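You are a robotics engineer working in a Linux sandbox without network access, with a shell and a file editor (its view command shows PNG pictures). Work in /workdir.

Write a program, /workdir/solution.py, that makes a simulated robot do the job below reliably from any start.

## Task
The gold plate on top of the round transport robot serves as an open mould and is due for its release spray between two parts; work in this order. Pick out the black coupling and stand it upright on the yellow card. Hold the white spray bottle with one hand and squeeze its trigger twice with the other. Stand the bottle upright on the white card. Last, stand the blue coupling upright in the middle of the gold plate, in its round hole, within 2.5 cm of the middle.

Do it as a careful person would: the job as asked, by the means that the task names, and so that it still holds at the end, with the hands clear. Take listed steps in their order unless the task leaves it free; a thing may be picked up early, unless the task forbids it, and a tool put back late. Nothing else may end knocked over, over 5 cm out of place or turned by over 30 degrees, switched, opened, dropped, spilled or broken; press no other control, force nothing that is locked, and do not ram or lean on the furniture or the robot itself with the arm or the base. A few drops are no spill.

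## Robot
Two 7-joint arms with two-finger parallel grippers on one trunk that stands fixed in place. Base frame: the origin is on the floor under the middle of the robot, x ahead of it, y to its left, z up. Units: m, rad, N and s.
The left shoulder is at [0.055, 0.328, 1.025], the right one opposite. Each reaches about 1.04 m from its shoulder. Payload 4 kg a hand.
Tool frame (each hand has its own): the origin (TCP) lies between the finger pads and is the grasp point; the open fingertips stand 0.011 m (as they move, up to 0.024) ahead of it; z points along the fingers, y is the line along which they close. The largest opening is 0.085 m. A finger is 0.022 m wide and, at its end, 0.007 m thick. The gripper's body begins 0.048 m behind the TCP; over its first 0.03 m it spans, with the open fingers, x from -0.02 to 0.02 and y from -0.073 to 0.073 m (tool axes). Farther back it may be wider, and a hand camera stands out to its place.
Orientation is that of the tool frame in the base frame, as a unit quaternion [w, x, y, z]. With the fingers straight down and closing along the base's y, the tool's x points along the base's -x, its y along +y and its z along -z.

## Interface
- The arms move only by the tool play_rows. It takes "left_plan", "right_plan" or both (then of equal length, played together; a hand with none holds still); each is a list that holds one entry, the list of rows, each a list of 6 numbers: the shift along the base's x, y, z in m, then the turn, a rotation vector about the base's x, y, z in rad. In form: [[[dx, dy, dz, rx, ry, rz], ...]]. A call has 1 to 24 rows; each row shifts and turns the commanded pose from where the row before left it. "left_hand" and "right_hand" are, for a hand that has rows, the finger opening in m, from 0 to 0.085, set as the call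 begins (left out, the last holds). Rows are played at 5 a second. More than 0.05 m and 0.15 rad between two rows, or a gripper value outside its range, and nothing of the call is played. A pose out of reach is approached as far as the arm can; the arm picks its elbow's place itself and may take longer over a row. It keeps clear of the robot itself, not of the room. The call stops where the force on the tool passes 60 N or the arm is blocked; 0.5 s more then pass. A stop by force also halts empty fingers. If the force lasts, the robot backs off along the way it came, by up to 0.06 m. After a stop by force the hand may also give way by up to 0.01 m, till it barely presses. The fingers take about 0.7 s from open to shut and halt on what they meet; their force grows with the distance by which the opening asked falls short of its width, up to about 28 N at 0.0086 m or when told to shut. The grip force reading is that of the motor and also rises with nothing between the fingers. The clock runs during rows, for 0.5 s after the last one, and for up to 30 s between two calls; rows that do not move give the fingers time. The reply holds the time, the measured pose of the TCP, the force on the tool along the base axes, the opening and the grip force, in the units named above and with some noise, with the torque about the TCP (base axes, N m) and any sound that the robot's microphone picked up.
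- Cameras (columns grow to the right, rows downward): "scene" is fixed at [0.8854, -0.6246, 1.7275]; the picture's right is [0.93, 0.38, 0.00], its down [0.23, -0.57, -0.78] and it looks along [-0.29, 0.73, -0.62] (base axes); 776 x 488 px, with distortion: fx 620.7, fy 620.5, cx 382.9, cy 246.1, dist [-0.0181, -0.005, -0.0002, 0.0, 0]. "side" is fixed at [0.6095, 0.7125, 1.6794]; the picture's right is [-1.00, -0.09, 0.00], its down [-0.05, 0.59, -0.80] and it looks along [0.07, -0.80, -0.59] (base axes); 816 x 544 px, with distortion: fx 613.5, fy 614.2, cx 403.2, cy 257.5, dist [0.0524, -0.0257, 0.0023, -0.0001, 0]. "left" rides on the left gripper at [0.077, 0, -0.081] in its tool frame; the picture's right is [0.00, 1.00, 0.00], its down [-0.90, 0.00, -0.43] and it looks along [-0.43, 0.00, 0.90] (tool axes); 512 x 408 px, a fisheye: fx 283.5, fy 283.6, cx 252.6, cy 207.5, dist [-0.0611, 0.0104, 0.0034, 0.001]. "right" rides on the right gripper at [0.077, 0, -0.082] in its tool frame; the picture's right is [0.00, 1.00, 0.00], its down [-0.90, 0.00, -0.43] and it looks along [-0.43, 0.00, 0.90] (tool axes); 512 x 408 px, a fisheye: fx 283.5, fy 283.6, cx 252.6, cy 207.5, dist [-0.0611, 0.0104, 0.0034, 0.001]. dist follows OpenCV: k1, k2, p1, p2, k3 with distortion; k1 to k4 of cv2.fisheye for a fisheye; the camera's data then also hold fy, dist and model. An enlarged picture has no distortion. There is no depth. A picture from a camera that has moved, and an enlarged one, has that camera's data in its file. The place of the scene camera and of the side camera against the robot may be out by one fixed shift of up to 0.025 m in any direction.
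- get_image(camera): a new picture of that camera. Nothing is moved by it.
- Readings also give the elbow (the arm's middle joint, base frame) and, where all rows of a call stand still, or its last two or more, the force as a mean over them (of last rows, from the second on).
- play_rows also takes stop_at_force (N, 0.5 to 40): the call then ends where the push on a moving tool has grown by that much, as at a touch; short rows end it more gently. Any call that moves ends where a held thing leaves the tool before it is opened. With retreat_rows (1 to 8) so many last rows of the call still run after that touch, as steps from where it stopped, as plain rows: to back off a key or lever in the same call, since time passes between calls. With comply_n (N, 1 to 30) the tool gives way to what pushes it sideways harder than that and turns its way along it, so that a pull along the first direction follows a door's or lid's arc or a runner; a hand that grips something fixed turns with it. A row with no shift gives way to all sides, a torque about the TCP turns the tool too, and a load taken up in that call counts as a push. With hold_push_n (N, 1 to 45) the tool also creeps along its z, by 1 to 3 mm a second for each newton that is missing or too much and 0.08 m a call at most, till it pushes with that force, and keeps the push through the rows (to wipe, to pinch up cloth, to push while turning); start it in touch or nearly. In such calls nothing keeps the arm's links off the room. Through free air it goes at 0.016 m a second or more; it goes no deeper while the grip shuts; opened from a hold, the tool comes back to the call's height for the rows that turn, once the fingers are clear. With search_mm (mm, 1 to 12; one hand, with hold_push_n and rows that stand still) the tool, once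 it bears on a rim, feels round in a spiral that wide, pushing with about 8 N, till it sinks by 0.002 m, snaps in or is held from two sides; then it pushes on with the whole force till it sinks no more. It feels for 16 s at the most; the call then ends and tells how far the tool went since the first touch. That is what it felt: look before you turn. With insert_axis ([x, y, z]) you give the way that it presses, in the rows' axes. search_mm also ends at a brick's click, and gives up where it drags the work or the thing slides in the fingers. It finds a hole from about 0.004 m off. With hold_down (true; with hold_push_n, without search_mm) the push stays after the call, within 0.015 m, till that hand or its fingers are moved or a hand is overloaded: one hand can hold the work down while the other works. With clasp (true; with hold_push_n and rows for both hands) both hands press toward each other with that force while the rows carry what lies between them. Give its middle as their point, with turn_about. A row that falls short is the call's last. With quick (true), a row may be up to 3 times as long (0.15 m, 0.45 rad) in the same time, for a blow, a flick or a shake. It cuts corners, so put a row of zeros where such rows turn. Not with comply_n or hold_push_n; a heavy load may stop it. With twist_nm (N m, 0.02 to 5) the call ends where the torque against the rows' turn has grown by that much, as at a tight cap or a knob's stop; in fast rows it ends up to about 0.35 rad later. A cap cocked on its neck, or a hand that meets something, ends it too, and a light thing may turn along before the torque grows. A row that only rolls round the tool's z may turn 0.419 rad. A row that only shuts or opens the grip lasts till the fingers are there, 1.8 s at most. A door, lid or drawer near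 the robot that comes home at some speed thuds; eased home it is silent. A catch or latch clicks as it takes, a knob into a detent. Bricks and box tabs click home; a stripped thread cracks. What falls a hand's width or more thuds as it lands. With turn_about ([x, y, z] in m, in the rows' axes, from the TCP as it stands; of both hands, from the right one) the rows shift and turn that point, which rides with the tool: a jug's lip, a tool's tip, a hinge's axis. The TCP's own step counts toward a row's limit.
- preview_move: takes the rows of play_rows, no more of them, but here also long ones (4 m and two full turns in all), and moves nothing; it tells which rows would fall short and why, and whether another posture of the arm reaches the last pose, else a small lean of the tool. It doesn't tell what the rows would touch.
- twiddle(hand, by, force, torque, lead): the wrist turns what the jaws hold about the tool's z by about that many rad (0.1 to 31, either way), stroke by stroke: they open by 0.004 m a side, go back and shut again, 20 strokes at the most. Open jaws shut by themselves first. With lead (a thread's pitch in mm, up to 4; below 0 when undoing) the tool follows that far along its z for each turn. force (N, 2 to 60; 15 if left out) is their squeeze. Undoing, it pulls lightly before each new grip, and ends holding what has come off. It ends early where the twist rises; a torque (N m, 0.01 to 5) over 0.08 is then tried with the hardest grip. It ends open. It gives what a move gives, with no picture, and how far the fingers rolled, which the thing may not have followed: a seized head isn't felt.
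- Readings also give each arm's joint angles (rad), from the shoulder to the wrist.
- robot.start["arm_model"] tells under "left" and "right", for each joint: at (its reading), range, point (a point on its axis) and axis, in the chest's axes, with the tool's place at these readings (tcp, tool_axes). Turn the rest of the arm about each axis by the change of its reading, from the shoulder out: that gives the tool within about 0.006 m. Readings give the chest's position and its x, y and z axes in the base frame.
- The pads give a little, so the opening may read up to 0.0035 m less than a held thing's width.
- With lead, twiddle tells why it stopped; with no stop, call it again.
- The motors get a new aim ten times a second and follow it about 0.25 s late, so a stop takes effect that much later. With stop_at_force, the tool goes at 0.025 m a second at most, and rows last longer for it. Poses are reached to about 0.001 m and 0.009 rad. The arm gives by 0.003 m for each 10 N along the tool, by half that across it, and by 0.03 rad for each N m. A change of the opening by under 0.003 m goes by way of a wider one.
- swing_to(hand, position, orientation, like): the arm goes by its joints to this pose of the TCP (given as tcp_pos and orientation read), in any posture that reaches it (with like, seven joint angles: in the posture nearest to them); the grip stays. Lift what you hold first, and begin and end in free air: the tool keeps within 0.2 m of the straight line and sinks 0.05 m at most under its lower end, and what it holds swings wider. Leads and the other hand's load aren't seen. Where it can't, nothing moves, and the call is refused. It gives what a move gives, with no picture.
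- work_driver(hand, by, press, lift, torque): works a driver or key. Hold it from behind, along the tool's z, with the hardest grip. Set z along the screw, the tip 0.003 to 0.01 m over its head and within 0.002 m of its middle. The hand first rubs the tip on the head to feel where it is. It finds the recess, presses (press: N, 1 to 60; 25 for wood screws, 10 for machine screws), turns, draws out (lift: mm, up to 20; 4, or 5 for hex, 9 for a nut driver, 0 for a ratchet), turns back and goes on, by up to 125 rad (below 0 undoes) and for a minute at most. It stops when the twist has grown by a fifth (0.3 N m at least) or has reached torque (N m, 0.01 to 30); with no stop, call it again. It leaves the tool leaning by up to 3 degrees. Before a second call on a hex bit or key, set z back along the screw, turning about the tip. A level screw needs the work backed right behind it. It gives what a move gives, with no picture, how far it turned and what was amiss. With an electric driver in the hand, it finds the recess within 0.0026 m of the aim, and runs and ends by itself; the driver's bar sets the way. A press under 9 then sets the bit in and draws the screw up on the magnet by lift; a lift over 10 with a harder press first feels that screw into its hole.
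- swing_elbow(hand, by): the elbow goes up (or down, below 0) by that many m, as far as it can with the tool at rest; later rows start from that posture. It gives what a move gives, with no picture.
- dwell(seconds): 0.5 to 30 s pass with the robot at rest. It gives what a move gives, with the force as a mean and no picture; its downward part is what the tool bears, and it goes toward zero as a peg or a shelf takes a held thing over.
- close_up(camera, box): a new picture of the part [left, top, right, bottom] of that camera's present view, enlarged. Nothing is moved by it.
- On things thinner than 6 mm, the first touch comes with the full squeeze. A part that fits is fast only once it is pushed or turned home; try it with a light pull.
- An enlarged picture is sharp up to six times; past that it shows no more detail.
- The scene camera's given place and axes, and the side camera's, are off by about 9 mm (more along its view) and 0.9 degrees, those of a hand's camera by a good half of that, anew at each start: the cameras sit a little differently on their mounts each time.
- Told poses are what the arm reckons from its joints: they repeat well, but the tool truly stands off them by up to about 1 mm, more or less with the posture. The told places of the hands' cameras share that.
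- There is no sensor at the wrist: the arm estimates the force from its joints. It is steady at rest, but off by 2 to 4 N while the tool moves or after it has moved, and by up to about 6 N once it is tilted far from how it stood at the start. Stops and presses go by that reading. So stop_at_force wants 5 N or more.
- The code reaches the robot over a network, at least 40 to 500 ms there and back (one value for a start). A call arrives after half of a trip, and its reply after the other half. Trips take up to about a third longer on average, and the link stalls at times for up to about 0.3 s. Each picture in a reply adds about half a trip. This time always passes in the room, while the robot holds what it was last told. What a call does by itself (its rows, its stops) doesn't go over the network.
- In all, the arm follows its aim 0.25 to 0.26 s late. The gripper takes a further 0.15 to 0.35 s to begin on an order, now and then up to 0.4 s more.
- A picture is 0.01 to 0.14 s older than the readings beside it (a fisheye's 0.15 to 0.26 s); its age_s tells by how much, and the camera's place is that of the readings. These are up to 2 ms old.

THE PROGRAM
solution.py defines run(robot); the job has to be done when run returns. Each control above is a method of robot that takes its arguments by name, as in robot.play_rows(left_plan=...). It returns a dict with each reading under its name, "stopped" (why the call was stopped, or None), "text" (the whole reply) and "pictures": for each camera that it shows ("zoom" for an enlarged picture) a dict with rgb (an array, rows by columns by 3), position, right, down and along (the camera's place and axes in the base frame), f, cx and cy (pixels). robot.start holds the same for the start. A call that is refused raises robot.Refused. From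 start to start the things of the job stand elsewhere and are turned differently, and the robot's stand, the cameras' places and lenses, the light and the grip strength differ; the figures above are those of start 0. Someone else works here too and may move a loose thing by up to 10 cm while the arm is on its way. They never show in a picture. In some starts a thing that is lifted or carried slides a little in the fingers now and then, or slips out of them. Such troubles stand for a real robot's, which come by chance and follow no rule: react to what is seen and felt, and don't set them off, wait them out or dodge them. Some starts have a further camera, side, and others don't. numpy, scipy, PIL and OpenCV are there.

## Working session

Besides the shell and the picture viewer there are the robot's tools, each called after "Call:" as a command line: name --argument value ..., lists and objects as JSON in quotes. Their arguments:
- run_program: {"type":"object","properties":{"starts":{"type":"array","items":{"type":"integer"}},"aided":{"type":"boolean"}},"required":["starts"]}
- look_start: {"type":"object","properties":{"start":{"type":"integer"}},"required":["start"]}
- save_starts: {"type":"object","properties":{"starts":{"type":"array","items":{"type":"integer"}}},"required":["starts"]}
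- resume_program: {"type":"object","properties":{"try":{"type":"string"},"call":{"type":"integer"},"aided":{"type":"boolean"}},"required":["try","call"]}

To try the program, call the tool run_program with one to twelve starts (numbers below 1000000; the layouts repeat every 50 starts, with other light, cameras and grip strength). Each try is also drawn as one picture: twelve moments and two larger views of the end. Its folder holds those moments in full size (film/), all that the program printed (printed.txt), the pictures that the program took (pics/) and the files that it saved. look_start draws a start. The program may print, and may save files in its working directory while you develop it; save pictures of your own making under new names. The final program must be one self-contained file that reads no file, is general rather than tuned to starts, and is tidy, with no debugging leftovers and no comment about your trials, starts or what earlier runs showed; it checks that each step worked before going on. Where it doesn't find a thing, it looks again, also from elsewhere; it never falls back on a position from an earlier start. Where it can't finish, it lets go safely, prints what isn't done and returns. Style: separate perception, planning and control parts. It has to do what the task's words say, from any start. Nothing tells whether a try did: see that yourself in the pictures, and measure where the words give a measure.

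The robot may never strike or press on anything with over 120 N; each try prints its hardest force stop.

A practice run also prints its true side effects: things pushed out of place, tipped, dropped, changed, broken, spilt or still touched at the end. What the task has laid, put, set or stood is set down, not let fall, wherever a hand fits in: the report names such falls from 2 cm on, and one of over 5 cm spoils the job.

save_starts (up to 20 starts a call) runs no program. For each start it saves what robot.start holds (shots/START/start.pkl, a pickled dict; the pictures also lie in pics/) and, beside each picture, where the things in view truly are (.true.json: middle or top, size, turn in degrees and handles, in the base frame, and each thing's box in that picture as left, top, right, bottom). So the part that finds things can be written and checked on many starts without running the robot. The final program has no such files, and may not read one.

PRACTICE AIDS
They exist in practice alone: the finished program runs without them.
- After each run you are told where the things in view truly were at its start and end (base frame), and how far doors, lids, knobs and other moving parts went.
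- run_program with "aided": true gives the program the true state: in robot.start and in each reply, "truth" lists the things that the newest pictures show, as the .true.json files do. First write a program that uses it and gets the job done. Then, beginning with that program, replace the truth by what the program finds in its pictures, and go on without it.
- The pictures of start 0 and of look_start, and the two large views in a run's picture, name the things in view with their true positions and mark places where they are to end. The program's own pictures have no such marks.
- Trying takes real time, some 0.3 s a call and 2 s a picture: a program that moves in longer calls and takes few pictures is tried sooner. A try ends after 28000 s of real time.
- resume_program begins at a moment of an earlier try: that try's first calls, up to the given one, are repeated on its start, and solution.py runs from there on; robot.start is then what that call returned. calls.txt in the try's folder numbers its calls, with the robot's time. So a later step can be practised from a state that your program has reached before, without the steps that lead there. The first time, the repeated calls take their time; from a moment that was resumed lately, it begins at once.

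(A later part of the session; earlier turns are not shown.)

```bash
cd /workdir && cat src/60_job.py
```

```text
# ======================================================================================
# The job
# ======================================================================================

class Job:
    """The steps of the job; each one checks its result and is tried again after a setback."""

    STROKES = 2
    ATTEMPTS = 10
    REGRASPS = 6

    def __init__(self, robot):
        self.arms = Arms(robot)
        self.eyes = Eyes(robot, self.arms)
        self.scene = Scene(self.arms)
        self.planner = Planner(self.scene, self.arms)
        self.strokes = 0
        self.regrasps = 0
        self.set_down_things = set()

    # ---- looking ---------------------------------------------------------------------

    def look(self, centre=None, radius=0.1, lookout=None):
        """Update the scene from the hands that stand high, and from close views of a ball."""
        self.arms.wait(0.5)
        self.check_loads()
        wide = [side for side in SIDES if side == lookout or self.is_home(side)]
        for side in wide:
            self.eyes.calibrate(side)
        views = self.eyes.views(wide, centre, radius)
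        self.scene.update(views)
        return views

    def inspect(self, name, lookout=None):
        """Look closely at a thing that has been seen before."""
        middle = BOTTLE_HEAD if name == BOTTLE else SHAPES[name].centre
        centre = apply(self.scene.poses()[name], middle)
        views = self.look(centre, max(0.085, SHAPES[name].radius * (name != BOTTLE) + 0.02), lookout)
        if name in COUPLINGS and name in self.scene.resting and name not in self.scene.missing:
            self.scene.examine(name, views)

    def locate(self, *names):
        """Look for all that is missing, from elsewhere too; the named things have to be found."""
        for side, lookout in LOOKOUTS:
            if self.scene.missing and not self.scene.load(side):
                with suppress(Setback):
                    self.travel(side, lookout)
                    self.look(lookout=side)
                self.withdraw(side)
        for name in self.scene.missing.intersection(names):
            raise Setback(f"the {name} can't be found")

    # ---- moving ----------------------------------------------------------------------

    def is_home(self, side):
        return close_to(self.arms.tool(side), HUBS[side], 0.02, 5 * DEG)

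    def check_loads(self):
        for name, (side, _) in self.scene.held.items():
            if not self.arms.is_gripping(side):
                raise Setback(f"the {name} slipped out of the fingers")

    def travel(self, side, target, **wishes):
        for stop in self.planner.route(side, target, **wishes):
            self.arms.swing(side, stop.tool, stop.joints)
            self.check_loads()

    def withdraw(self, side):
        if not self.is_home(side):
            self.travel(side, HUBS[side], anyhow=True)

    def approach(self, name, stance, target):
        """Travel to a pose near the stance, and arrive in a posture that suits both.

        With the wrist bent up, a hand can turn the bottle either way and keep it upright.
        """
        self.attempt_stance(stance, lambda: self.travel(stance.hold.side, target, onward=[stance.tool],
                                                        wrist_up=name == BOTTLE))

    def attempt_stance(self, stance, move):
        """Make a move that serves a stance; if it fails, other stances are preferred from then on."""
        try:
            move()
        except Setback:
            if all(self.arms.is_gripping(side) for side, _ in self.scene.held.values()):
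                self.planner.failed.append((stance.hold.side, stance.tool))
            raise

    # ---- taking up and setting down --------------------------------------------------

    def grasp(self, name, purpose):
        """Take up a resting thing; the result is None, or a pose in which to park it first."""
        side = None
        for _ in range(5):
            pick, parking = self.planner.pick(name, purpose())
            standoff = backed(pick.tool, STANDOFF)
            if side == pick.hold.side and close_to(self.arms.tool(side), standoff, 0.04, 30 * DEG):
                break
            if side not in (None, pick.hold.side):
                self.withdraw(side)
            side = pick.hold.side
            self.arms.grip(side, pick.hold.opening)
            self.approach(name, pick, standoff)
            self.inspect(name)
            if name in self.scene.missing:
                raise Setback(f"the {name} is no longer where it was")
        else:
            raise Setback(f"the {name} does not stay put")
        self.approach(name, pick, standoff)
        self.attempt_stance(pick, lambda: self.close_in(name, pick))
        self.scene.take(side, name)
        self.set_down_things.discard(name)
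        self.lift(name)
        return parking and parking.pose

    def close_in(self, name, pick):
        side, standoff = pick.hold.side, backed(pick.tool, STANDOFF)
        try:
            self.arms.go(side, pick.tool, GENTLE, stop_at_force=12)
            self.arms.grip(side, 0.0)
            if not self.arms.is_gripping(side):
                raise Setback(f"the fingers missed the {name}")
        except Setback:
            self.arms.grip(side, pick.hold.opening)
            self.arms.move(side, standoff, GENTLE)
            raise

    def clearing(self, pose):
        """How far a thing at this pose is raised to be clear of what it rests on or in."""
        in_plate = np.linalg.norm(pose[:2, 3] - self.scene.resting[PLATE][:2, 3]) < HOLE_RADIUS
        return HOVER + in_plate * (PLATE_HEIGHT - HOLE_FLOOR)

    def lift(self, name):
        lifted = self.planner.lifting(name, self.clearing(self.scene.poses()[name]))
        self.arms.go(self.scene.holder(name), lifted, GENTLE)
        self.check_loads()

    def present_hold(self, name):
        side, in_hand = self.scene.held[name]
        return Hold(side, invert(in_hand), holds_for(name)[0].opening, 0)

    def set_down(self, name, purpose):
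        """Set the held thing down in the stance that suits the purpose best, and back off."""
        side, watched = self.scene.holder(name), None
        for _ in range(5):
            put = purpose()(self.present_hold(name))
            if put is None:
                raise Setback(f"no room to set the {name} down")
            hover = raised(put.tool, self.clearing(put.pose))
            self.approach(name, put, hover)
            if watched is not None and np.linalg.norm(put.pose[:3, 3] - watched) < 0.02:
                break
            watched = put.pose[:3, 3]
            if name == BOTTLE:
                self.inspect(name)
            else:
                self.look(watched + (0, 0, 0.03), 0.12)
        else:
            raise Setback(f"the place for the {name} does not stay put")
        height = self.arms.lower(side, put.tool)
        self.check_loads()
        if height > 0.014:
            self.arms.move(side, hover, GENTLE)
            raise Setback(f"the {name} came to bear too high")
        self.release(name, put)
        self.withdraw(side)
        self.inspect(name)

    def release(self, name, put):
        """Let go and back off; on the bottle, first get well below the head, where nothing catches."""
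        side = put.hold.side
        self.arms.grip(side, BOTTLE_RELEASE if name == BOTTLE else put.hold.opening)
        self.scene.leave(name, put.pose)
        self.set_down_things.add(name)
        clear = self.arms.tool(side)
        if name == BOTTLE:
            clear[2, 3] = put.pose[2, 3] + NECK_HEIGHT
            self.arms.go(side, clear, GENTLE)
        self.arms.go(side, backed(clear, STANDOFF), GENTLE)

    def park(self, name, pose):
        def there(hold):
            return self.planner.stance(name, hold, equivalents(name, pose))

        self.set_down(name, lambda: there)
        self.locate(name)

    def put_aside(self, name, purpose=None):
        """Stand the held thing on a free spot, if possible one from which it suits the purpose."""
        held = [Stance(0, self.present_hold(name), None, None)]
        useful = purpose and self.planner.useful_holds(name, purpose())
        plan = useful and self.planner.parking(name, held, useful) or self.planner.parking(name, held)
        if plan is None and name in COUPLINGS:
            plan = self.planner.parking(name, held, rest=LYING)
        if plan is None:
            raise Setback(f"no free spot for the {name}")
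        self.park(name, plan[1].pose)

    def fetch(self, name, purpose):
        """End with the thing in a hand, in a hold that suits the purpose.

        A purpose gives, for the scene as it is, a function from a hold to a stance or None.
        """
        for _ in range(5):
            if name not in self.scene.held:
                parking = self.grasp(name, purpose)
                if parking is not None:
                    self.park(name, parking)
            elif purpose()(self.present_hold(name)) is None:
                self.put_aside(name, purpose)
            if name in self.scene.held:
                return
        raise Setback(f"no useful hold on the {name} was reached")

    # ---- the steps -------------------------------------------------------------------

    def get_ready(self):
        for side in SIDES:
            tool = self.arms.tool(side)
            self.arms.move(side, raised(tool, max(TOP_Z + 0.19 - tool[2, 3], 0)), BRISK,
                           **{side + "_hand": FULL_OPENING})
            self.arms.swing(side, HUBS[side], HUB_JOINTS)
        self.look()
        self.locate(*SHAPES)

    def is_placed(self, name, support):
        return name in self.set_down_things and self.scene.stands_on(name, support)

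    def place(self, name, support):
        def purpose():
            if support in self.scene.missing:
                raise Setback(f"the {support} is no longer where it was")
            return self.planner.seating(name, support)

        self.locate(name, support)
        if not self.is_placed(name, support):
            self.fetch(name, purpose)
            self.set_down(name, purpose)
        if not self.is_placed(name, support):
            raise Setback(f"the {name} does not stand as it should on the {support}")

    def spray(self):
        def purpose():
            return self.planner.aiming

        self.locate(BOTTLE, PLATE)
        while self.strokes < self.STROKES:
            self.fetch(BOTTLE, purpose)
            self.inspect(BOTTLE)
            if not self.needs_regrasp():
                self.aim_and_squeeze()
            if self.strokes < self.STROKES:
                self.regrasps += 1
                self.put_aside(BOTTLE, purpose)

    def needs_regrasp(self):
        """Whether the bottle has slid down so far that a holding finger is behind its trigger."""
        height = self.present_hold(BOTTLE).grip[2, 3]
        return height > NECK_HEIGHT + 0.0045 and self.regrasps < self.REGRASPS

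    def aim_and_squeeze(self):
        """Point the bottle at the plate and squeeze, for as long as the hold stays good."""
        aim = self.planner.aiming(self.present_hold(BOTTLE))
        if aim is None:
            raise Setback("the bottle can't be aimed at the plate")
        side, helper = aim.hold.side, OTHER[aim.hold.side]
        grip = trigger_grip(aim.hold.grip)
        self.approach(BOTTLE, aim, self.planner.untilted(aim.tool, aim.pose))
        self.attempt_stance(aim, lambda: self.arms.go(side, aim.tool, GENTLE))
        self.look()
        if np.linalg.norm(aim.pose[:3, 1] @ (self.scene.resting[PLATE] - aim.pose)[:3, 3]) > 0.035:
            raise Setback("the plate is no longer where it was")
        self.arms.grip(helper, FULL_OPENING)
        self.attempt_stance(aim, lambda: self.travel(helper, backed(aim.pose @ grip, TRIGGER_STANDOFF),
                                                     onward=[aim.pose @ grip]))
        self.watch_trigger()
        if not self.needs_regrasp():
            self.arms.go(helper, backed(self.scene.poses()[BOTTLE] @ grip, 0.05), STEADY)
            try:
                while self.strokes < self.STROKES and not self.needs_regrasp():
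                    self.squeeze(helper, self.scene.poses()[BOTTLE] @ grip)
            finally:
                self.arms.move(helper, backed(self.arms.tool(helper), TRIGGER_STANDOFF), GENTLE)
        self.withdraw(helper)
        self.arms.go(side, self.planner.untilted(self.arms.tool(side), self.scene.poses()[BOTTLE]),
                     GENTLE)

    def watch_trigger(self):
        self.arms.wait(0.5)
        self.check_loads()
        head = apply(self.scene.poses()[BOTTLE], BOTTLE_HEAD)
        return self.scene.trigger_angle(self.eyes.views([], head, 0.085))

    def squeeze(self, side, ready):
        """One stroke: the pad pulls the trigger home from the ready pose and lets it return."""
        forward = self.scene.poses()[BOTTLE][:3, 0]
        self.arms.go(side, ready, GENTLE, stop_at_force=10)
        clicks, rest, pull, angle = self.arms.clicks, self.arms.force(side), 0.023, 0
        try:
            for _ in range(4):
                self.arms.move(side, nudged(self.arms.tool(side), -pull * forward), CREEPING)
                angle = self.watch_trigger()
                if angle > 18.5 * DEG or (self.arms.force(side) - rest) @ forward > 12:
                    break
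                pull = min(0.001 + 0.037 * (20 * DEG - angle), 0.005)
        finally:
            taken = self.arms.clicks > clicks or angle > 14 * DEG
            self.strokes += taken
            for _ in range(2):
                self.arms.move(side, nudged(ready, 0.004 * forward), GENTLE)
        if not taken:
            raise Setback("the trigger did not go in")
        if self.watch_trigger() > 6 * DEG:
            raise Setback("the trigger did not return")

    # ---- the whole -------------------------------------------------------------------

    def recover(self):
        """Get the empty hands clear and see how things stand."""
        for name, (side, _) in list(self.scene.held.items()):
            if not self.arms.is_gripping(side):
                self.scene.lose(name)
                self.arms.move(side, raised(backed(self.arms.tool(side), 0.03), 0.04), STEADY)
        for side in SIDES:
            if not self.scene.load(side):
                self.withdraw(side)
        doubtful = [name for name in COUPLINGS if name in self.scene.missing]
        self.look()
        for name in doubtful:
            self.locate(name)
            self.inspect(name)

    def achieve(self, step):
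        """Whether the step could be done."""
        for attempt in range(self.ATTEMPTS):
            try:
                if attempt:
                    self.recover()
                step()
                return True
            except Setback as setback:
                print(f"Setback: {setback}.")
        return False

    def let_go(self):
        for name in list(self.scene.held):
            self.put_aside(name)
        for side in SIDES:
            self.withdraw(side)

    def work(self):
        """Do the steps in their order; the result lists those that are not done."""
        def placing(name, support):
            return (f"stand the {name} on the {support}", lambda: self.place(name, support),
                    lambda: self.is_placed(name, support))

        steps = [placing(BLACK, YELLOW),
                 ("squeeze the trigger twice", self.spray, lambda: self.strokes >= self.STROKES),
                 placing(BOTTLE, WHITE), placing(BLUE, PLATE)]
        going = self.achieve(self.get_ready)
        for _, step, is_done in steps * 2:
            if going and not is_done():
                going = self.achieve(step)
        self.achieve(self.let_go)
        return [label for label, _, is_done in steps if not is_done()]


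def run(robot):
    undone = Job(robot).work()
    print("Not done: " + "; ".join(undone) + "." if undone else "The job is done.")
```

```bash
cd /workdir && cat src/30_perception.py
```

```text
# ======================================================================================
# Perception: models are matched to the colours in enlarged pictures of the hand cameras
# ======================================================================================

Match = namedtuple("Match", "pose score agreement seen")


def picture_pose(picture):
    """The camera's pose as a picture tells it: x right, y down, z along the view."""
    pose = rigid(picture["position"])
    axes = np.column_stack([picture["right"], picture["down"], picture["along"]])
    pose[:3, :3] = Rotation.from_matrix(axes).as_matrix()
    return pose


def pinhole(picture, points):
    """The pixels of points that are given in the camera's frame."""
    depth = np.maximum(points[..., 2:], 0.01)
    return points[..., :2] / depth * picture["f"] + (picture["cx"], picture["cy"])


def sample(image, pixels):
    return map_coordinates(image, [pixels[..., 1], pixels[..., 0]], order=1, mode="nearest")


def log_grey(picture, blur):
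    return cv2.GaussianBlur(np.log(picture["rgb"].mean(axis=2) + 12), (0, 0), blur)


def fit_mount(picture, told):
    """The camera's true pose in the tool frame, from a picture of the open gripper, or None."""
    points, along, light = gripper_edges()

    def pixels(where, error):
        return pinhole(picture, apply(invert(nudged(told, error[:3], error[3:])), where))

    grey, error = log_grey(picture, 1.5), np.zeros(6)
    for span, count in ((0.021, 29), (0.0015, 7)):
        shifts = error[:3] + np.array(list(product(np.linspace(-span, span, count), repeat=3)))
        lighter, darker = (sample(grey, pixels(points + side * light - shifts[:, None], np.zeros(6)))
                           for side in (0.0012, -0.0012))
        error[:3] = shifts[np.tanh((lighter - darker) / 0.4).mean(axis=1).argmax()]

    grey = np.exp(log_grey(picture, 0.8))
    for span in (4, 3, 2):
        at = pixels(points, error)
        normal = (pixels(points + 1e-4 * along, error) - at) @ np.array([[0, 1], [-1, 0]])
        normal /= np.linalg.norm(normal, axis=1, keepdims=True)
        normal *= np.sign(((pixels(points + 1e-4 * light, error) - at) * normal).sum(1))[:, None]
        steps = np.arange(-span, span + 0.01, 0.2)
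        rise = np.stack([sample(grey, at + (step + 0.6) * normal)
                         - sample(grey, at + (step - 0.6) * normal) for step in steps], axis=1)
        edge = steps[rise.argmax(axis=1)]
        sharp = (rise.max(axis=1) > 0.05 * sample(grey, at)) & (np.abs(edge) < span - 0.1)
        found = at + edge[:, None] * normal

        def misfit(trial):
            off = ((pixels(points, trial) - found) * normal).sum(axis=1) * sharp
            return np.r_[off / 0.4, trial[:3] / 0.005, trial[3:] / 0.006]

        result = least_squares(misfit, error, loss="soft_l1", x_scale=0.01)
        error = result.x
    if (sharp & (np.abs(result.fun[:-6]) < 2)).mean() < 0.6:
        return None
    return nudged(told, error[:3], error[3:])


def colour_maps(rgb, grey):
    """For each of COLOURS, how well each pixel suits it, from -1 to 1; grey is the top's colour."""
    def above(value, limit, width):
        return np.clip((value - limit) / width, -1, 1)

    def all_of(*maps):
        return np.minimum.reduce(maps)

    red, green, blue = cv2.split(cv2.GaussianBlur((rgb / grey).astype(np.float32), (0, 0), 0.7))
    value = np.maximum.reduce([red, green, blue]) + 0.02
    redness, yellowness = (red - green) / value, (green - blue) / value
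    warmth = redness + yellowness
    orange = all_of(above(redness, 0.28, 0.1), above(yellowness, 0.06, 0.08), above(value, 0.25, 0.1))
    yellow = all_of(above(yellowness, 0.38, 0.1), above(-redness, -0.3, 0.1), above(value, 0.85, 0.2))
    gold = all_of(above(yellowness, 0.14, 0.06), above(-redness, -0.3, 0.08), -yellow)
    white = all_of(above((red + green + blue) / 3, 1.15, 0.1), above(-np.abs(warmth), -0.22, 0.08))
    dark = above(-value, -0.64, 0.12)
    bluish = above(-warmth, 0.22, 0.1)
    maps = {"any": 0 * value, "orange": orange, "label": 0.25 * orange + 0.05,
            "plastic": -0.3 * np.maximum(orange, 0) + 0.02 * white,
            "yellow": yellow, "white": white, "gold": gold, "steel": -gold,
            "blue": np.maximum(bluish, np.minimum(dark, 0) - 0.1), "dark": all_of(dark, -bluish),
            "black": all_of(dark, above(-np.abs(warmth) * value, -0.085, 0.04))}
    return np.stack([maps[name] for name in COLOURS])


class View:
    """One enlarged picture, with its camera's true pose and the arms as they stood."""

    def __init__(self, side, picture, pose, arms):
        self.side, self.picture, self.pose, self.arms = side, picture, pose, arms
        self.to_camera = invert(pose)
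        self.size = np.array(picture["rgb"].shape[1::-1])
        self.colours = self.maps = self.open = None

    def pixels(self, points):
        return pinhole(self.picture, apply(self.to_camera, points))

    def inside(self, pixels):
        return ((pixels >= 0) & (pixels <= self.size - 1)).all(axis=-1)

    def distance(self, points):
        return np.linalg.norm(points - self.pose[:3, 3], axis=-1)

    def balance(self, top_centre, earlier):
        """Judge colours against the bare top; its colour is returned, for later pictures."""
        rgb, data = self.picture["rgb"], self.picture
        rows, columns = np.mgrid[0:self.size[1]:4, 0:self.size[0]:4].reshape(2, -1)
        rays = np.c_[columns - data["cx"], rows - data["cy"], np.full(rows.size, data["f"])]
        rays = rays @ self.pose[:3, :3].T
        ground = self.pose[:3, 3] + rays * (TOP_Z - self.pose[2, 3]) / np.minimum(rays[:, 2:], -1)
        on_top = np.linalg.norm(ground[:, :2] - top_centre, axis=1) < TOP_RADIUS - 0.01
        shades = rgb[rows[on_top], columns[on_top]].astype(float)
        grey = np.median(shades, axis=0) if earlier is None else earlier
        ratios = shades / grey
        level = ratios.mean(axis=1)
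        bare = (np.ptp(ratios, axis=1) < 0.1 * level) & (level > 0.65) & (level < 1.45)
        if bare.sum() > 400:
            typical = np.percentile(level[bare], 40)
            grey = np.median(shades[bare & (np.abs(level - typical) < 0.12)], axis=0)
        self.colours = colour_maps(rgb, grey)
        backdrop = on_top.reshape(rgb[::4, ::4, 0].shape).astype(np.float32)
        self.colours[[COLOURS.index("black"), COLOURS.index("dark")]] *= cv2.resize(backdrop, self.size)
        return grey

    def cover(self, bodies):
        """A mask of the pixels that these convex bodies cover."""
        mask = np.zeros(self.size[::-1], np.uint8)
        for points in bodies:
            if apply(self.to_camera, points)[:, 2].min() > 0.02:
                cv2.fillConvexPoly(mask, cv2.convexHull(self.pixels(points).astype(np.int32)), 1)
        return cv2.dilate(mask, np.ones((5, 5), np.uint8))

    def prepare(self, bodies, gold, point=None):
        """Leave out of matching what these bodies cover, and the arms (nearer than the point).

        Black takes on the tint of what is round it, so any dark shade passes for it, except
        in front of the gold bodies, whose shadows are just as dark.
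        """
        hidden = self.cover(bodies)
        nearer_than = np.inf if point is None else self.distance(point)
        local = apply(self.to_camera, self.arms[:, :3])
        for centre, radius, pixel in zip(local, self.arms[:, 3], pinhole(self.picture, local)):
            if centre[2] > 1.6 * radius + 0.015 and np.linalg.norm(centre) < nearer_than:
                size = self.picture["f"] * (radius + 0.002) * np.linalg.norm(centre) / centre[2] ** 2
                cv2.circle(hidden, (int(pixel[0]), int(pixel[1])), int(size), 1, -1)
        self.open = 1 - hidden
        self.maps = self.colours * self.open
        np.copyto(self.maps[COLOURS.index("black")], self.maps[COLOURS.index("dark")],
                  where=self.cover(gold) == 0)

    def paint(self, shape, pose):
        """The thing's colour numbers as this view would show them, and where in the picture."""
        to_camera = self.to_camera @ pose
        eye = invert(to_camera)[:3, 3]
        pixels = pinhole(self.picture, apply(to_camera, shape.points))
        low = np.clip(pixels.min(axis=0), 0, self.size - 1).astype(int)
        high = np.clip(pixels.max(axis=0) + 2, low + 1, self.size).astype(int)
        canvas = np.zeros((high - low)[::-1], np.uint8)
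        for part in shape.far_to_near(eye):
            facing = [decal for decal in part.decals if (eye - decal.points[0]) @ decal.normal > 0]
            for piece in [part] + facing:
                outline = (pinhole(self.picture, apply(to_camera, piece.points)) - low) * 16
                cv2.fillConvexPoly(canvas, cv2.convexHull(outline.astype(np.int32)), piece.colour,
                                   shift=4)
        return canvas, np.s_[low[1]:high[1], low[0]:high[0]]

    def evidence(self, shape, pose):
        """For the thing at this pose: the whole support, that of its key colour, and the area
        of that colour in open view. All are areas at the thing, weighted by nearness."""
        canvas, window = self.paint(shape, pose)
        suits = np.take_along_axis(self.maps[(slice(None), *window)], canvas[None], axis=0)[0]
        key = canvas == shape.key
        distance = self.distance(apply(pose, shape.centre))
        weight = (distance / self.picture["f"]) ** 2 * min(0.3 / distance, 1.5)
        return weight * np.array([suits.sum(), suits[key].sum(), self.open[window][key].sum()])


def judge(shape, pose, views):
    score, key, area = sum(view.evidence(shape, pose) for view in views)
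    return Match(pose, score, key / max(area, 1e-9), area)


def refine(shape, views, place, steps, rounds=2, stiffness=0):
    """The best match near place(0); place turns parameters, of the sizes in steps, into a pose.

    The stiffness is the share of the support that a step away from place(0) has to gain.
    """
    def cost(x):
        match = judge(shape, place(x * steps), views)
        return stiffness * match.seen * (x @ x) - match.score

    steps, best = np.array(steps), np.zeros(len(steps))
    for scale in 0.4 ** np.arange(rounds):
        simplex = best + scale * np.vstack([np.zeros(len(steps)), np.eye(len(steps))])
        best = minimize(cost, best, method="Nelder-Mead",
                        options={"initial_simplex": simplex, "xatol": 0.08 * scale,
                                 "fatol": np.inf, "maxfev": 35 * len(steps)}).x
    return judge(shape, place(best * steps), views)


def is_round(shape, pose):
    """Whether turning the thing about the vertical changes nothing."""
    return shape.period == 0 and abs(pose[2, 2]) > 0.99


def refine_resting(shape, views, pose, rounds=2):
    """The best match for a thing that may only slide and turn on what it rests on."""
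    if is_round(shape, pose):
        return refine(shape, views, lambda x: nudged(pose, (*x, 0)), (0.005, 0.005), rounds)
    pivot = rigid(apply(pose, shape.centre))
    return refine(shape, views, lambda x: pivot @ rigid((x[0], x[1], 0), (0, 0, x[2]))
                  @ invert(pivot) @ pose, (0.007, 0.007, 0.15), rounds)


def best_of(matches):
    return max(matches, key=lambda match: match.score)


def search(shape, views, places, rest=np.eye(4)):
    """The best match for a thing that rests in this way at any of these places, turned any way."""
    count = 1 if is_round(shape, rest) else round((shape.period or 2 * np.pi) / (15 * DEG))
    turns = [rigid(turn=(0, 0, 15 * DEG * k)) @ rest for k in range(count)]
    support = np.zeros((count, len(places)))
    for view in views:
        blur = 0.003 * view.picture["f"] / view.distance(places.mean(axis=0))
        suits = cv2.GaussianBlur(view.maps[shape.key], (0, 0), blur)
        for k, turn in enumerate(turns):
            pixels = view.pixels(places[:, None] + apply(turn, shape.probes))
            support[k] += (sample(suits, pixels) * view.inside(pixels)).mean(axis=1)
    matches = []
    for _ in range(40):
        k, index = np.unravel_index(support.argmax(), support.shape)
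        matches.append(judge(shape, nudged(turns[k], places[index]), views))
        near = np.linalg.norm(places - places[index], axis=1) < 0.2 * shape.radius
        support[np.ix_(np.arange(k - 1, k + 2) % count, near)] = -np.inf
    matches.sort(key=lambda match: -match.score)
    return best_of(refine_resting(shape, views, match.pose, rounds=1) for match in matches[:4])


def search_slanted(shape, views, middle):
    """The best match for a round thing at any slant, with its middle near this point."""
    def refine_free(pose, rounds):
        pivot = pose @ rigid(shape.centre)
        return refine(shape, views, lambda x: nudged(pivot, x[:3]) @ rigid(turn=(*x[3:], 0))
                      @ rigid(-shape.centre), (0.005, 0.005, 0.005, 0.25, 0.25), rounds)

    matches = [judge(shape, rigid(middle, (0, 0, yaw * DEG)) @ rigid(turn=(0, slant * DEG, 0))
                     @ rigid(-shape.centre), views)
               for slant, yaw in product((25, 55, 85), range(0, 360, 30))]
    matches.sort(key=lambda match: -match.score)
    pose = best_of(refine_free(match.pose, 1) for match in matches[:4]).pose
    reverse = pose @ rigid(2 * shape.centre, (np.pi, 0, 0))
    return best_of(refine_free(start, 2) for start in (pose, reverse))


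def refine_held(shape, views, tool, in_hand):
    """The best match for a thing between the pads, which may have slid and turned there."""
    if shape.period == 0:
        return refine(shape, views, lambda x: tool @ rigid((x[0], 0, x[1]), (0, x[2], 0)) @ in_hand,
                      (0.002, 0.002, 0.2), stiffness=0.015)
    return refine(shape, views, lambda x: tool @ rigid((x[0], 0, x[1]), x[2:]) @ in_hand,
                  (0.003, 0.003, 0.06, 0.05, 0.05), stiffness=0.003)


def trigger_angle(views, bottle):
    """How far the trigger of the bottle at this pose is pulled."""
    def support(angle):
        pose = bottle @ rigid(TRIGGER_PIVOT, (0, angle, 0)) @ rigid(-TRIGGER_PIVOT)
        return judge(TRIGGER, pose, views).score

    return max(np.arange(-4, 26) * DEG, key=support)


def find_top(views):
    """The middle of the round top, from the step from its grey to its black rim, or None."""
    rim = oval(1, 0, count=72)
    greys = [log_grey(view.picture, 1.0) for view in views]
    centre = np.array([0.7, 0.0])
    for radius, step in ((0.3, 0.005), (0.008, 0.002)):
        places = disc_grid(centre, radius, step)
        places = np.c_[places, np.full(len(places), TOP_Z)][:, None]
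        contrast = 0
        for view, grey in zip(views, greys):
            inner, outer = (sample(grey, view.pixels(places + rim * (TOP_RADIUS + side)))
                            for side in (-0.006, 0.003))
            contrast = contrast + np.tanh((inner - outer) / 0.3).mean(axis=1) / len(views)
        centre = places[contrast.argmax(), 0, :2]
    return centre if contrast.max() > 0.3 else None
```

```bash
cd /workdir && cat src/35_scene.py; cat dev/spy.py dev/mock.py dev/build.py dev/ed.py
```

```text
class Eyes:
    """The two hand cameras."""

    GRIPPER_BOX = [80, 235, 430, 408]
    WIDE_BOX = [96, 20, 416, 290]

    def __init__(self, robot, arms):
        self.robot, self.arms = robot, arms
        self.corrections = {}

    def picture(self, side, box):
        try:
            return self.robot.close_up(camera=side, box=box)["pictures"]["zoom"]
        except self.robot.Refused as refusal:
            raise Setback(f"no picture: {refusal}") from refusal

    def calibrate(self, side):
        """Find how the camera sits on its hand, unless that is known; the gripper must be open."""
        if side not in self.corrections and self.arms.gap(side) > FULL_OPENING - 0.001:
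            picture = self.picture(side, self.GRIPPER_BOX)
            told = CAMERA_MOUNT.copy()
            told[:3, 3] = apply(invert(self.arms.tool(side)), picture["position"])
            mount = fit_mount(picture, told)
            if mount is not None:
                self.corrections[side] = invert(told) @ mount

    def view(self, side, box):
        picture = self.picture(side, box)
        pose = picture_pose(picture) @ self.corrections.get(side, np.eye(4))
        return View(side, picture, pose, np.vstack([self.arms.balls(arm) for arm in SIDES]))

    def box_round(self, side, centre, radius):
        """The part of the camera's own picture that shows this ball, or None."""
        lens = self.robot.start["pictures"][side]
        size = np.array(lens["rgb"].shape[1::-1])
        local = apply(invert(self.arms.tool(side) @ CAMERA_MOUNT), centre)
        off_axis, way = np.arctan2(np.hypot(*local[:2]), local[2]), bearing(local)
        out = lens["f"] * off_axis * (1 + lens["dist"][0] * off_axis ** 2)
        pixel = out * np.array([np.cos(way), np.sin(way)]) + (lens["cx"], lens["cy"])
        if off_axis > 1 or (pixel < 10).any() or (pixel > size - 10).any():
            return None
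        half = np.clip(lens["f"] * radius / np.linalg.norm(local), 43, 170)
        middle = np.clip(pixel, half, size - half)
        return np.r_[middle - half, middle + half].astype(int).tolist()

    def views(self, wide_sides, centre=None, radius=0.1):
        """Wide views from these hands, and enlarged ones of a ball from all that can see it."""
        boxes = [(side, self.WIDE_BOX) for side in wide_sides]
        if centre is not None:
            boxes += [(side, self.box_round(side, centre, radius)) for side in SIDES]
        return [self.view(side, box) for side, box in boxes if box is not None]


class Scene:
    """Where the things are. A missing thing keeps the pose at which it was last seen."""

    LEAST_SEEN = {BOTTLE: 2e-4, PLATE: 20e-4, BLUE: 1.5e-4, BLACK: 1.5e-4, YELLOW: 8e-4, WHITE: 8e-4}
    GOOD, PLAUSIBLE = 0.4, -0.1

    def __init__(self, arms):
        self.arms = arms
        self.top = None
        self.greys = {}
        self.resting = {}
        self.held = {}
        self.missing = set(SHAPES)

    def holder(self, name):
        return self.held[name][0] if name in self.held else None

    def load(self, side):
        return next((name for name in self.held if self.holder(name) == side), None)

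    def poses(self):
        carried = {name: self.arms.tool(side) @ in_hand for name, (side, in_hand) in self.held.items()}
        return {**self.resting, **carried}

    def take(self, side, name):
        """Note that the pads have closed on the thing, which centres it between them."""
        tool, pose = self.arms.tool(side), self.resting.pop(name)
        in_hand = invert(tool) @ pose
        pinched = (0, 0, apply(invert(pose), tool[:3, 3])[2])
        self.held[name] = side, nudged(in_hand, (0, -apply(in_hand, pinched)[1], 0))

    def leave(self, name, pose):
        del self.held[name]
        self.resting[name] = pose

    def lose(self, name):
        self.leave(name, rigid(self.floor(self.poses()[name][None, :2, 3])[0]))
        self.missing.add(name)

    def floor(self, places):
        """The places (x, y), each with the height of what a coupling would stand on there."""
        points = np.c_[places, np.full(len(places), TOP_Z)]
        if PLATE in self.resting:
            local = apply(invert(self.resting[PLATE]), points) + (0, 0, PLATE_HEIGHT / 2)
            on_plate = np.any([part.distance(local) < 0 for part in SHAPES[PLATE].parts], axis=0)
            in_hole = np.linalg.norm(local[:, :2], axis=1) < HOLE_RADIUS - 0.008
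            points[:, 2] += np.where(in_hole, HOLE_FLOOR, on_plate * PLATE_HEIGHT)
        return points

    def free_space(self, name, pose, others):
        """The distance of the thing, at this pose, from the nearest of the others."""
        balls = placed_balls(pose, SHAPES[name].balls)
        return min((SHAPES[other].distance(self.resting[other], balls).min()
                    for other in others if other != name and other in self.resting), default=1)

    def attend(self, views, name):
        """Blank out in the views whatever could hide the thing or be taken for it."""
        poses = self.poses()
        solids = [] if name == BOTTLE else [other for other in poses if other not in self.missing
                                            and other != name and other not in CARDS]
        bodies, gold = [], []
        for other in solids:
            for part in SHAPES[other].parts:
                is_backdrop = name in COUPLINGS and part.colour == SHAPES[PLATE].key
                (gold if is_backdrop else bodies).append(apply(poses[other], part.points))
        between_pads = name in self.held and name != BLACK
        for view in views:
            view.prepare(bodies, gold, self.arms.tool(self.holder(name))[:3, 3] if between_pads else None)

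    def update(self, views):
        """Bring all poses up to date with these views."""
        if self.top is None:
            self.top = find_top(views)
            if self.top is None:
                return
        for view in views:
            self.greys[view.side] = view.balance(self.top, self.greys.get(view.side))
        for name in SHAPES:
            self.attend(views, name)
            if name not in self.held:
                self.track_resting(name, views)
            elif any(view.side == self.holder(name) for view in views):
                self.track_held(name, views, SHAPES[name])

    def track_held(self, name, views, shape):
        side, in_hand = self.held[name]
        tool = self.arms.tool(side)
        before, after = judge(shape, tool @ in_hand, views), refine_held(shape, views, tool, in_hand)
        gain = 0.1 if name == BLACK else 0.02
        if after.agreement > self.PLAUSIBLE and after.score > before.score + gain * after.seen:
            self.held[name] = side, invert(tool) @ after.pose

    def track_resting(self, name, views):
        shape, matches = SHAPES[name], []
        if name not in self.missing:
            before = judge(shape, self.resting[name], views)
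            if before.seen < self.LEAST_SEEN[name]:
                return
            after = refine_resting(shape, views, before.pose)
            matches.append(after if after.score > before.score + 0.02 * before.seen else before)
        if not matches or matches[0].agreement < self.GOOD:
            places = disc_grid(self.top, TOP_RADIUS - 0.015, 0.01)
            if name in COUPLINGS:
                found = search(shape, views, self.floor(places))
                if found.agreement < self.GOOD:
                    found = best_of([found, search(shape, views, self.floor(places), LYING)])
            else:
                found = search(shape, views, np.c_[places, np.full(len(places), TOP_Z)])
            if not matches or found.score > matches[0].score + 0.1 * found.seen:
                matches.append(refine_resting(shape, views, found.pose))
        match = matches[-1]
        if name in CARDS and name not in self.missing and match.agreement < self.GOOD:
            return  # a card in shadow looks like the top; it stays put unless it is seen elsewhere
        if match.agreement > self.PLAUSIBLE and match.seen > self.LEAST_SEEN[name] / 2:
            self.resting[name] = match.pose
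            self.missing.discard(name)
        else:
            self.missing.add(name)

    def examine(self, name, views):
        """Tell from enlarged views whether a resting coupling stands, lies or leans."""
        shape = SHAPES[name]
        self.attend(views, name)
        slanted = search_slanted(shape, views, apply(self.resting[name], shape.centre))
        middle = apply(slanted.pose, shape.centre)
        standing = search(shape, views, self.floor(disc_grid(middle, 0.025, 0.005)))
        standing = refine_resting(shape, views, standing.pose)
        flat = rigid((*middle[:2], TOP_Z), (0, 0, bearing(slanted.pose[:3, 2]))) @ LYING
        settled = best_of([standing, refine_resting(shape, views, flat)])
        propped = self.free_space(name, slanted.pose, (PLATE, BOTTLE)) < 0.006
        if lean(slanted.pose) < 15 * DEG:
            self.resting[name] = standing.pose
        elif not propped or slanted.score < settled.score + 0.1 * settled.seen:
            self.resting[name] = settled.pose
        else:
            self.resting[name] = slanted.pose

    def trigger_angle(self, views):
        """How far the held bottle's trigger is pulled; the bottle's pose is updated as well."""
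        for view in views:
            view.balance(self.top, self.greys[view.side])
        self.attend(views, BOTTLE)
        self.track_held(BOTTLE, views, BOTTLE_BUT_TRIGGER)
        return trigger_angle(views, self.poses()[BOTTLE])

    def seat(self, support):
        """The pose of a thing that stands in the middle of this card, or in the plate's hole."""
        return raised(self.resting[support], HOLE_FLOOR if support == PLATE else CARD_THICKNESS)

    def stands_on(self, name, support):
        if name in self.held or {name, support} & self.missing:
            return False
        local = invert(self.seat(support)) @ self.resting[name]
        if support == PLATE:
            inside = np.hypot(*local[:2, 3]) < 0.018
        else:
            inside = (np.abs(local[:2, 3]) < (0.042, 0.02)).all()
        return inside and abs(local[2, 3]) < 0.01 and lean(local) < 10 * DEG
# ---- development add-on ----
import pickle as _pk, time as _tm, traceback as _tb
_L=open('log.txt','w');_S=dict(truth=None,job=None,n=0,looks=[])
def _log(*a): print(f"[{_S['job'].arms.reading['time']:6.1f}]",*a,file=_L,flush=True)
def _tp(t):
    y=t['yaw']*DEG;p=rigid([*t['centre'][:2],t['foot_top_z'][0]],(0,0,y))
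    return p@rigid((.0096,0,0)) if t['name']=='large tool plate' else p
def _err(name,pose):
    T=_S['truth']
    if not T: return ''
    key={PLATE:'large tool plate',YELLOW:'index card',WHITE:'index card'}.get(name,name)
    c=[t for t in T if t['name']==key]
    if not c: return ''
    t=min(c,key=lambda t:np.linalg.norm(np.array(t['centre'])-pose[:3,3]))
    if name in COUPLINGS:
        e=(apply(pose,(0,0,.0275))-t['centre'])*1e3;return f"e{e[0]:+.0f},{e[1]:+.0f},{e[2]:+.0f} lean{lean(pose)/DEG:.0f}/{t['tilt']}"
    if name==BOTTLE:
        g=[t for t in T if t['name']=='spray bottle trigger']
        if not g: return ''
        e=(apply(pose,TRIGGER_PIVOT)-g[0]['pivot'])*1e3;return f"e{e[0]:+.0f},{e[1]:+.0f},{e[2]:+.0f} ax{angle_between(pose[:3,1],np.array(g[0]['axis']))/DEG:.0f} lean{lean(pose)/DEG:.0f}/{t['tilt']} trig{g[0]['now']}"
    q=_tp(t);e=(pose-q)[:3,3]*1e3;per=SHAPES[name].period;a=(bearing(pose[:3,0])-bearing(q[:3,0])+per/2)%per-per/2
    return f"e{e[0]:+.0f},{e[1]:+.0f},{a/DEG:+.0f}"
def _pic(s,side,box):
    r=s.robot.close_up(camera=side,box=box);_S['n']+=1
    if r.get('truth'): _S['truth']=list({t['name']+str(np.round(t['centre'],2) if 'card' in t['name'] else ''):t for t in (_S['truth'] or [])+r['truth']}.values())
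    p=r['pictures']['zoom'];p['n']=_S['n'];return p
Eyes.picture=_pic
def _wrap(cls,name,before=None,after=None):
    f=getattr(cls,name)
    def g(*a,**k):
        if before: before(*a,**k)
        t=_tm.process_time()
        try: r=f(*a,**k)
        except Setback as e:
            if not getattr(e,'_l',0): e._l=1;_log('!! SETBACK in',name,e)
            raise
        if after: after(r,_tm.process_time()-t,*a,**k)
        return r
    setattr(cls,name,g)
def _keep(kind):
    def k(s,*a):
        views=a[-1];_S['looks'].append(dict(kind=kind,arg=a[0] if len(a)>1 else None,views=[(v.side,{k:x for k,x in v.picture.items() if k!='rgb'},v.pose,v.arms) for v in views],resting=dict(s.resting),held=dict(s.held),missing=set(s.missing),top=s.top,greys=dict(s.greys),reading={k:v for k,v in s.arms.reading.items() if k.startswith(('left_','right_'))},truth=_S['truth']))
    return k
def _upd(r,dt,s,views):
    _log(f"look#{len(_S['looks'])-1} pics{[v.picture['n'] for v in views]} {dt:.1f}s missing{sorted(s.missing)}")
    for n,p in s.poses().items():
        s.attend(views,n);m=judge(SHAPES[n],p,views);print(f"      {n:15s}{'H' if n in s.held else ' '} {p[:3,3].round(3)} a{m.agreement:.2f} seen{m.seen*1e4:.0f} {_err(n,p)}",file=_L,flush=True)
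    _S['truth']=None
_wrap(Scene,'update',_keep('update'),_upd)
_wrap(Scene,'examine',_keep('examine'),lambda r,dt,s,n,v:_log(f"examine {n} {s.resting[n][:3,3].round(3)} axis{s.resting[n][:3,2].round(2)} {dt:.1f}s"))
def _trg(r,dt,s,v):
    _log(f"trigger {r/DEG:.0f} pics{[x.picture['n'] for x in v]} grip{(invert(s.held[BOTTLE][1])[:3,3]*1e3).round(1)} clicks{s.arms.clicks} {_err(BOTTLE,s.poses()[BOTTLE])} F{s.arms.force(OTHER[s.holder(BOTTLE)])@s.poses()[BOTTLE][:3,0]:.1f}");_S['truth']=None
_wrap(Scene,'trigger_angle',_keep('trigger'),_trg)
def _d(st):
    if not st: return '-'
    z=st.tool[:3,2];return f"{st.hold.side} {st.tool[:3,3].round(3)} h{bearing(z)/DEG:.0f} dip{-np.arcsin(z[2])/DEG:.0f} x{st.tool[2,0]:.1f} grip{(st.hold.grip[:3,3]*1e3).round(0)} c{st.cost:.1f}"
_wrap(Planner,'pick',None,lambda r,dt,s,n,p:_log('pick',n,_d(r[0]),'| park',_d(r[1]),f'{dt:.1f}s'))
_wrap(Planner,'route',None,lambda r,dt,s,side,end,anyhow=False:_log('route',side,[p[:3,3].round(2).tolist() for p in r],f'{dt:.1f}s'))
def _rd(side):
    a=_S['job'].arms;return f"{a.tool(side)[:3,3].round(3)} gap{a.gap(side)} f{a.reading[side+'_gripper_force']} F{a.reading[side+'_force']} q{np.round(a.reading[side+'_joint angles'],1)} stop:{a.reading['stopped']}"
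_wrap(Arms,'grip',None,lambda r,dt,s,side,o:_log('grip',side,o,_rd(side)))
_wrap(Arms,'go',None,lambda r,dt,s,side,t,p,**k:_log('  at',side,_rd(side)))
_wrap(Arms,'lower',None,lambda r,dt,s,side,t:_log(f'lower {r*1e3:.1f}',_rd(side)))
_wrap(Arms,'reachable_legs',None,lambda r,dt,s,side,way:r<len(way) and _log('!! preview short',r,len(way)))
_wrap(Arms,'swing_to_hub',None,lambda r,dt,s,side:_log('hub',side,_rd(side)))
_wrap(Eyes,'calibrate',None,lambda r,dt,s,side:dt>.05 and _log('calibrate',side,side in s.corrections))
for _n in ('grasp','set_down','fetch','place','spray','locate','recover','check_loads','squeeze','put_aside'): _wrap(Job,_n)
def run(robot):
    job=_S['job']=Job(robot);t=_tm.process_time()
    try: undone=job.work()
    except Exception: _log(_tb.format_exc());raise
    finally: _pk.dump(_S['looks'],open('looks.pkl','wb'))
    print('undone',undone,'regrasps',job.regrasps,'clicks',job.arms.clicks,'pics',_S['n'],f'cpu{_tm.process_time()-t:.0f}')
"""kinematic mock: tests the flow and the planner on true layouts"""
import sys,json,time,pickle,io,contextlib
exec(open('/workdir/dev/clean.py').read())
np.set_printoptions(precision=2,suppress=True,linewidth=200)
S0=pickle.load(open('/workdir/shots/0/start.pkl','rb'))
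def truth_pose(t):
    y=t['yaw']*DEG;p=rigid([*t['centre'][:2],t['foot_top_z'][0]],(0,0,y))
    if t['name']=='spray bottle': return p@rigid((.003,0,0),(0,0,np.pi))
    if t['name']=='large tool plate': return p@rigid((.0096,0,0))
    return p
def truths(T):
    g=lambda n,i=0:truth_pose([t for t in T if t['name']==n][i])
    return {BOTTLE:g('spray bottle'),PLATE:g('large tool plate'),BLUE:g(BLUE),BLACK:g(BLACK),YELLOW:g('index card'),WHITE:g('index card',1)}
class Mock:
    class Refused(Exception): pass
    def __init__(s):
        s.C={h:Chain(S0['arm_model'][h],S0['chest position']) for h in SIDES}
        s.T={h:HUBS[h].copy() for h in SIDES};s.q={h:s.C[h].solve(HUBS[h][None],np.array([HUB_JOINTS]))[0] for h in SIDES};s.g={h:.085 for h in SIDES}
        s.start=dict(s.rd(),arm_model=S0['arm_model']);s.start['chest position']=S0['chest position'];s.t=0;s.sig=9;s.lim=9;s.swings=0;s.tilt=0;s.room=1;s.low=9
    def rd(s):
        r=dict(stopped=None,text='')
        for h in SIDES:
            x,y,z,w=Rotation.from_matrix(s.T[h][:3,:3]).as_quat()
            r.update({h+'_tcp_pos':s.T[h][:3,3].copy(),h+'_orientation':[w,x,y,z],h+'_finger_gap':s.g[h],h+'_force':[0,0,0],h+'_elbow':s.C[h].place(s.q[h][None])[1][0,3],h+'_joint angles':s.q[h].copy()})
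        return r
    def play_rows(s,**k):
        for h in SIDES:
            for r in k.get(h+'_plan',[[]])[0]:
                s.T[h]=nudged(s.T[h],r[:3],r[3:]);s.t+=.2;s.q[h]=s.C[h].solve(s.T[h][None],s.q[h][None])[0]
                T,P,A=s.C[h].place(s.q[h][None]);sg=np.linalg.svd(np.c_[np.cross(A[0],T[0,:3,3]-P[0]),.3*A[0]])[1][-1]
                if sg<s.sig: s.sig,s.where=sg,(h,s.q[h].copy())
                s.lim=min(s.lim,(np.array([3.05,2.2,3.05,2.53,3.05,2.04,3.05])-np.abs(s.q[h])).min())
            if h+'_hand' in k: s.g[h]=k[h+'_hand'] or .03
        s.t+=.7;return s.rd()
    def dwell(s,**k): s.t+=1;return s.rd()
    def swing_to(s,hand,position,orientation,like):
        w,x,y,z=orientation;T=rigid(position,Rotation.from_quat([x,y,z,w]).as_rotvec());q=s.C[hand].solve(T[None],np.array([like]))[0]
        tools,P,_=s.C[hand].place(np.linspace(s.q[hand],q,40))
        if J.scene.load(hand)==BOTTLE: s.tilt=max(s.tilt,angle_between(tools[:,2,:3],tools[0,2,:3]).max())
        if J.scene.resting: s.room=min(s.room,J.planner.room_as_is(hand,tools,P[:,3]).min())
        s.low=min(s.low,P[:,3,2].min())
        if VERB: print('   swing',hand,T[:3,3],q,'dq%.1f'%np.abs(q-s.q[hand]).max(),J.scene.load(hand) or '')
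        s.t+=.8+3*np.abs(q-s.q[hand]).max();s.swings+=1;s.T[hand]=T;s.q[hand]=q;return s.rd()
VERB=False
Eyes.calibrate=lambda *a:None;Eyes.views=lambda *a:[];Scene.examine=lambda *a:None;Scene.trigger_angle=lambda s,v:20*DEG if next(flip) else 0;Scene.update=lambda *a:None
import itertools
def desc(st):
    z=st.tool[:3,2];return f"{st.hold.side[0]}{bearing(z)/DEG:.0f}/{-np.arcsin(z[2])/DEG:.0f}{'' if st.tool[2,0]>-.1 else 'u'}({st.cost:.1f})"
log=[]
_ci=Job.close_in
def ci(s,name,pick): log.append(name[:3]+':'+desc(pick));_ci(s,name,pick)
Job.close_in=ci
_as=Job.attempt_stance
def att(s,st,mv):
    s.last=st;_as(s,st,mv)
Job.attempt_stance=att
_lv=Scene.leave
def lv(s,name,pose): log.append('>'+desc(J.last));_lv(s,name,pose)
Scene.leave=lv
_aq=Job.aim_and_squeeze
def aq(s):
    _aq(s);st=s.last;t=s.scene.resting[PLATE][:3,3]+(0,0,.028)-apply(st.pose,NOZZLE);log.append(f'aim{desc(st)}')
Job.aim_and_squeeze=aq
def trial(k,change=None,brief=False):
    global J,flip
    flip=itertools.cycle([0,1,0,1,0]);log.clear()
    TR=truths(json.load(open(f'/workdir/shots/{k}/pics/000_scene.true.json'))['things'])
    if change: change(TR)
    R=Mock();J=Job(R);J.scene.resting=TR;J.scene.missing=set();J.scene.top=np.array(TOPS.get(k,(np.mean([p[0,3] for p in TR.values()])+.05,0.)));J.ATTEMPTS=2
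    t=time.time();u=J.work();print(k,f'{time.time()-t:.0f}s T{R.t:.0f} sw{R.swings} sig{R.sig:.3f} lim{R.lim:.2f} tilt{R.tilt/DEG:.0f} room{R.room*1e3:.0f} elb{R.low:.2f}','' if brief else ' '.join(log),u or '',R.where if R.sig<.04 else '',flush=True)
TOPS={}
if __name__=='__main__':
    VERB='v' in sys.argv
    for k in sys.argv[1:]:
        if k.isdigit(): trial(int(k),brief='b' in sys.argv)
import glob,sys
parts=[open(f).read().strip('\n') for f in sorted(glob.glob('/workdir/src/*.py'))]
src='\n\n\n'.join(parts)+'\n'
open('/workdir/dev/clean.py','w').write(src)
for extra in sys.argv[1:]: src+='\n\n'+open('/workdir/dev/'+extra+'.py').read()
open('/workdir/solution.py','w').write(src)
compile(src,'solution.py','exec');print(len(src.splitlines()),'lines')
def sub(p,*pairs):
    p='/workdir/src/'+p;s=open(p).read()
    for a,b in pairs:
        assert s.count(a)==1,(s.count(a),a)
        s=s.replace(a,b)
    open(p,'w').write(s)
def between(p,a,b,new):
    p='/workdir/src/'+p;s=open(p).read();i=s.index(a);j=s.index(b,i) if b else len(s)
    open(p,'w').write(s[:i]+new+s[j:])
```

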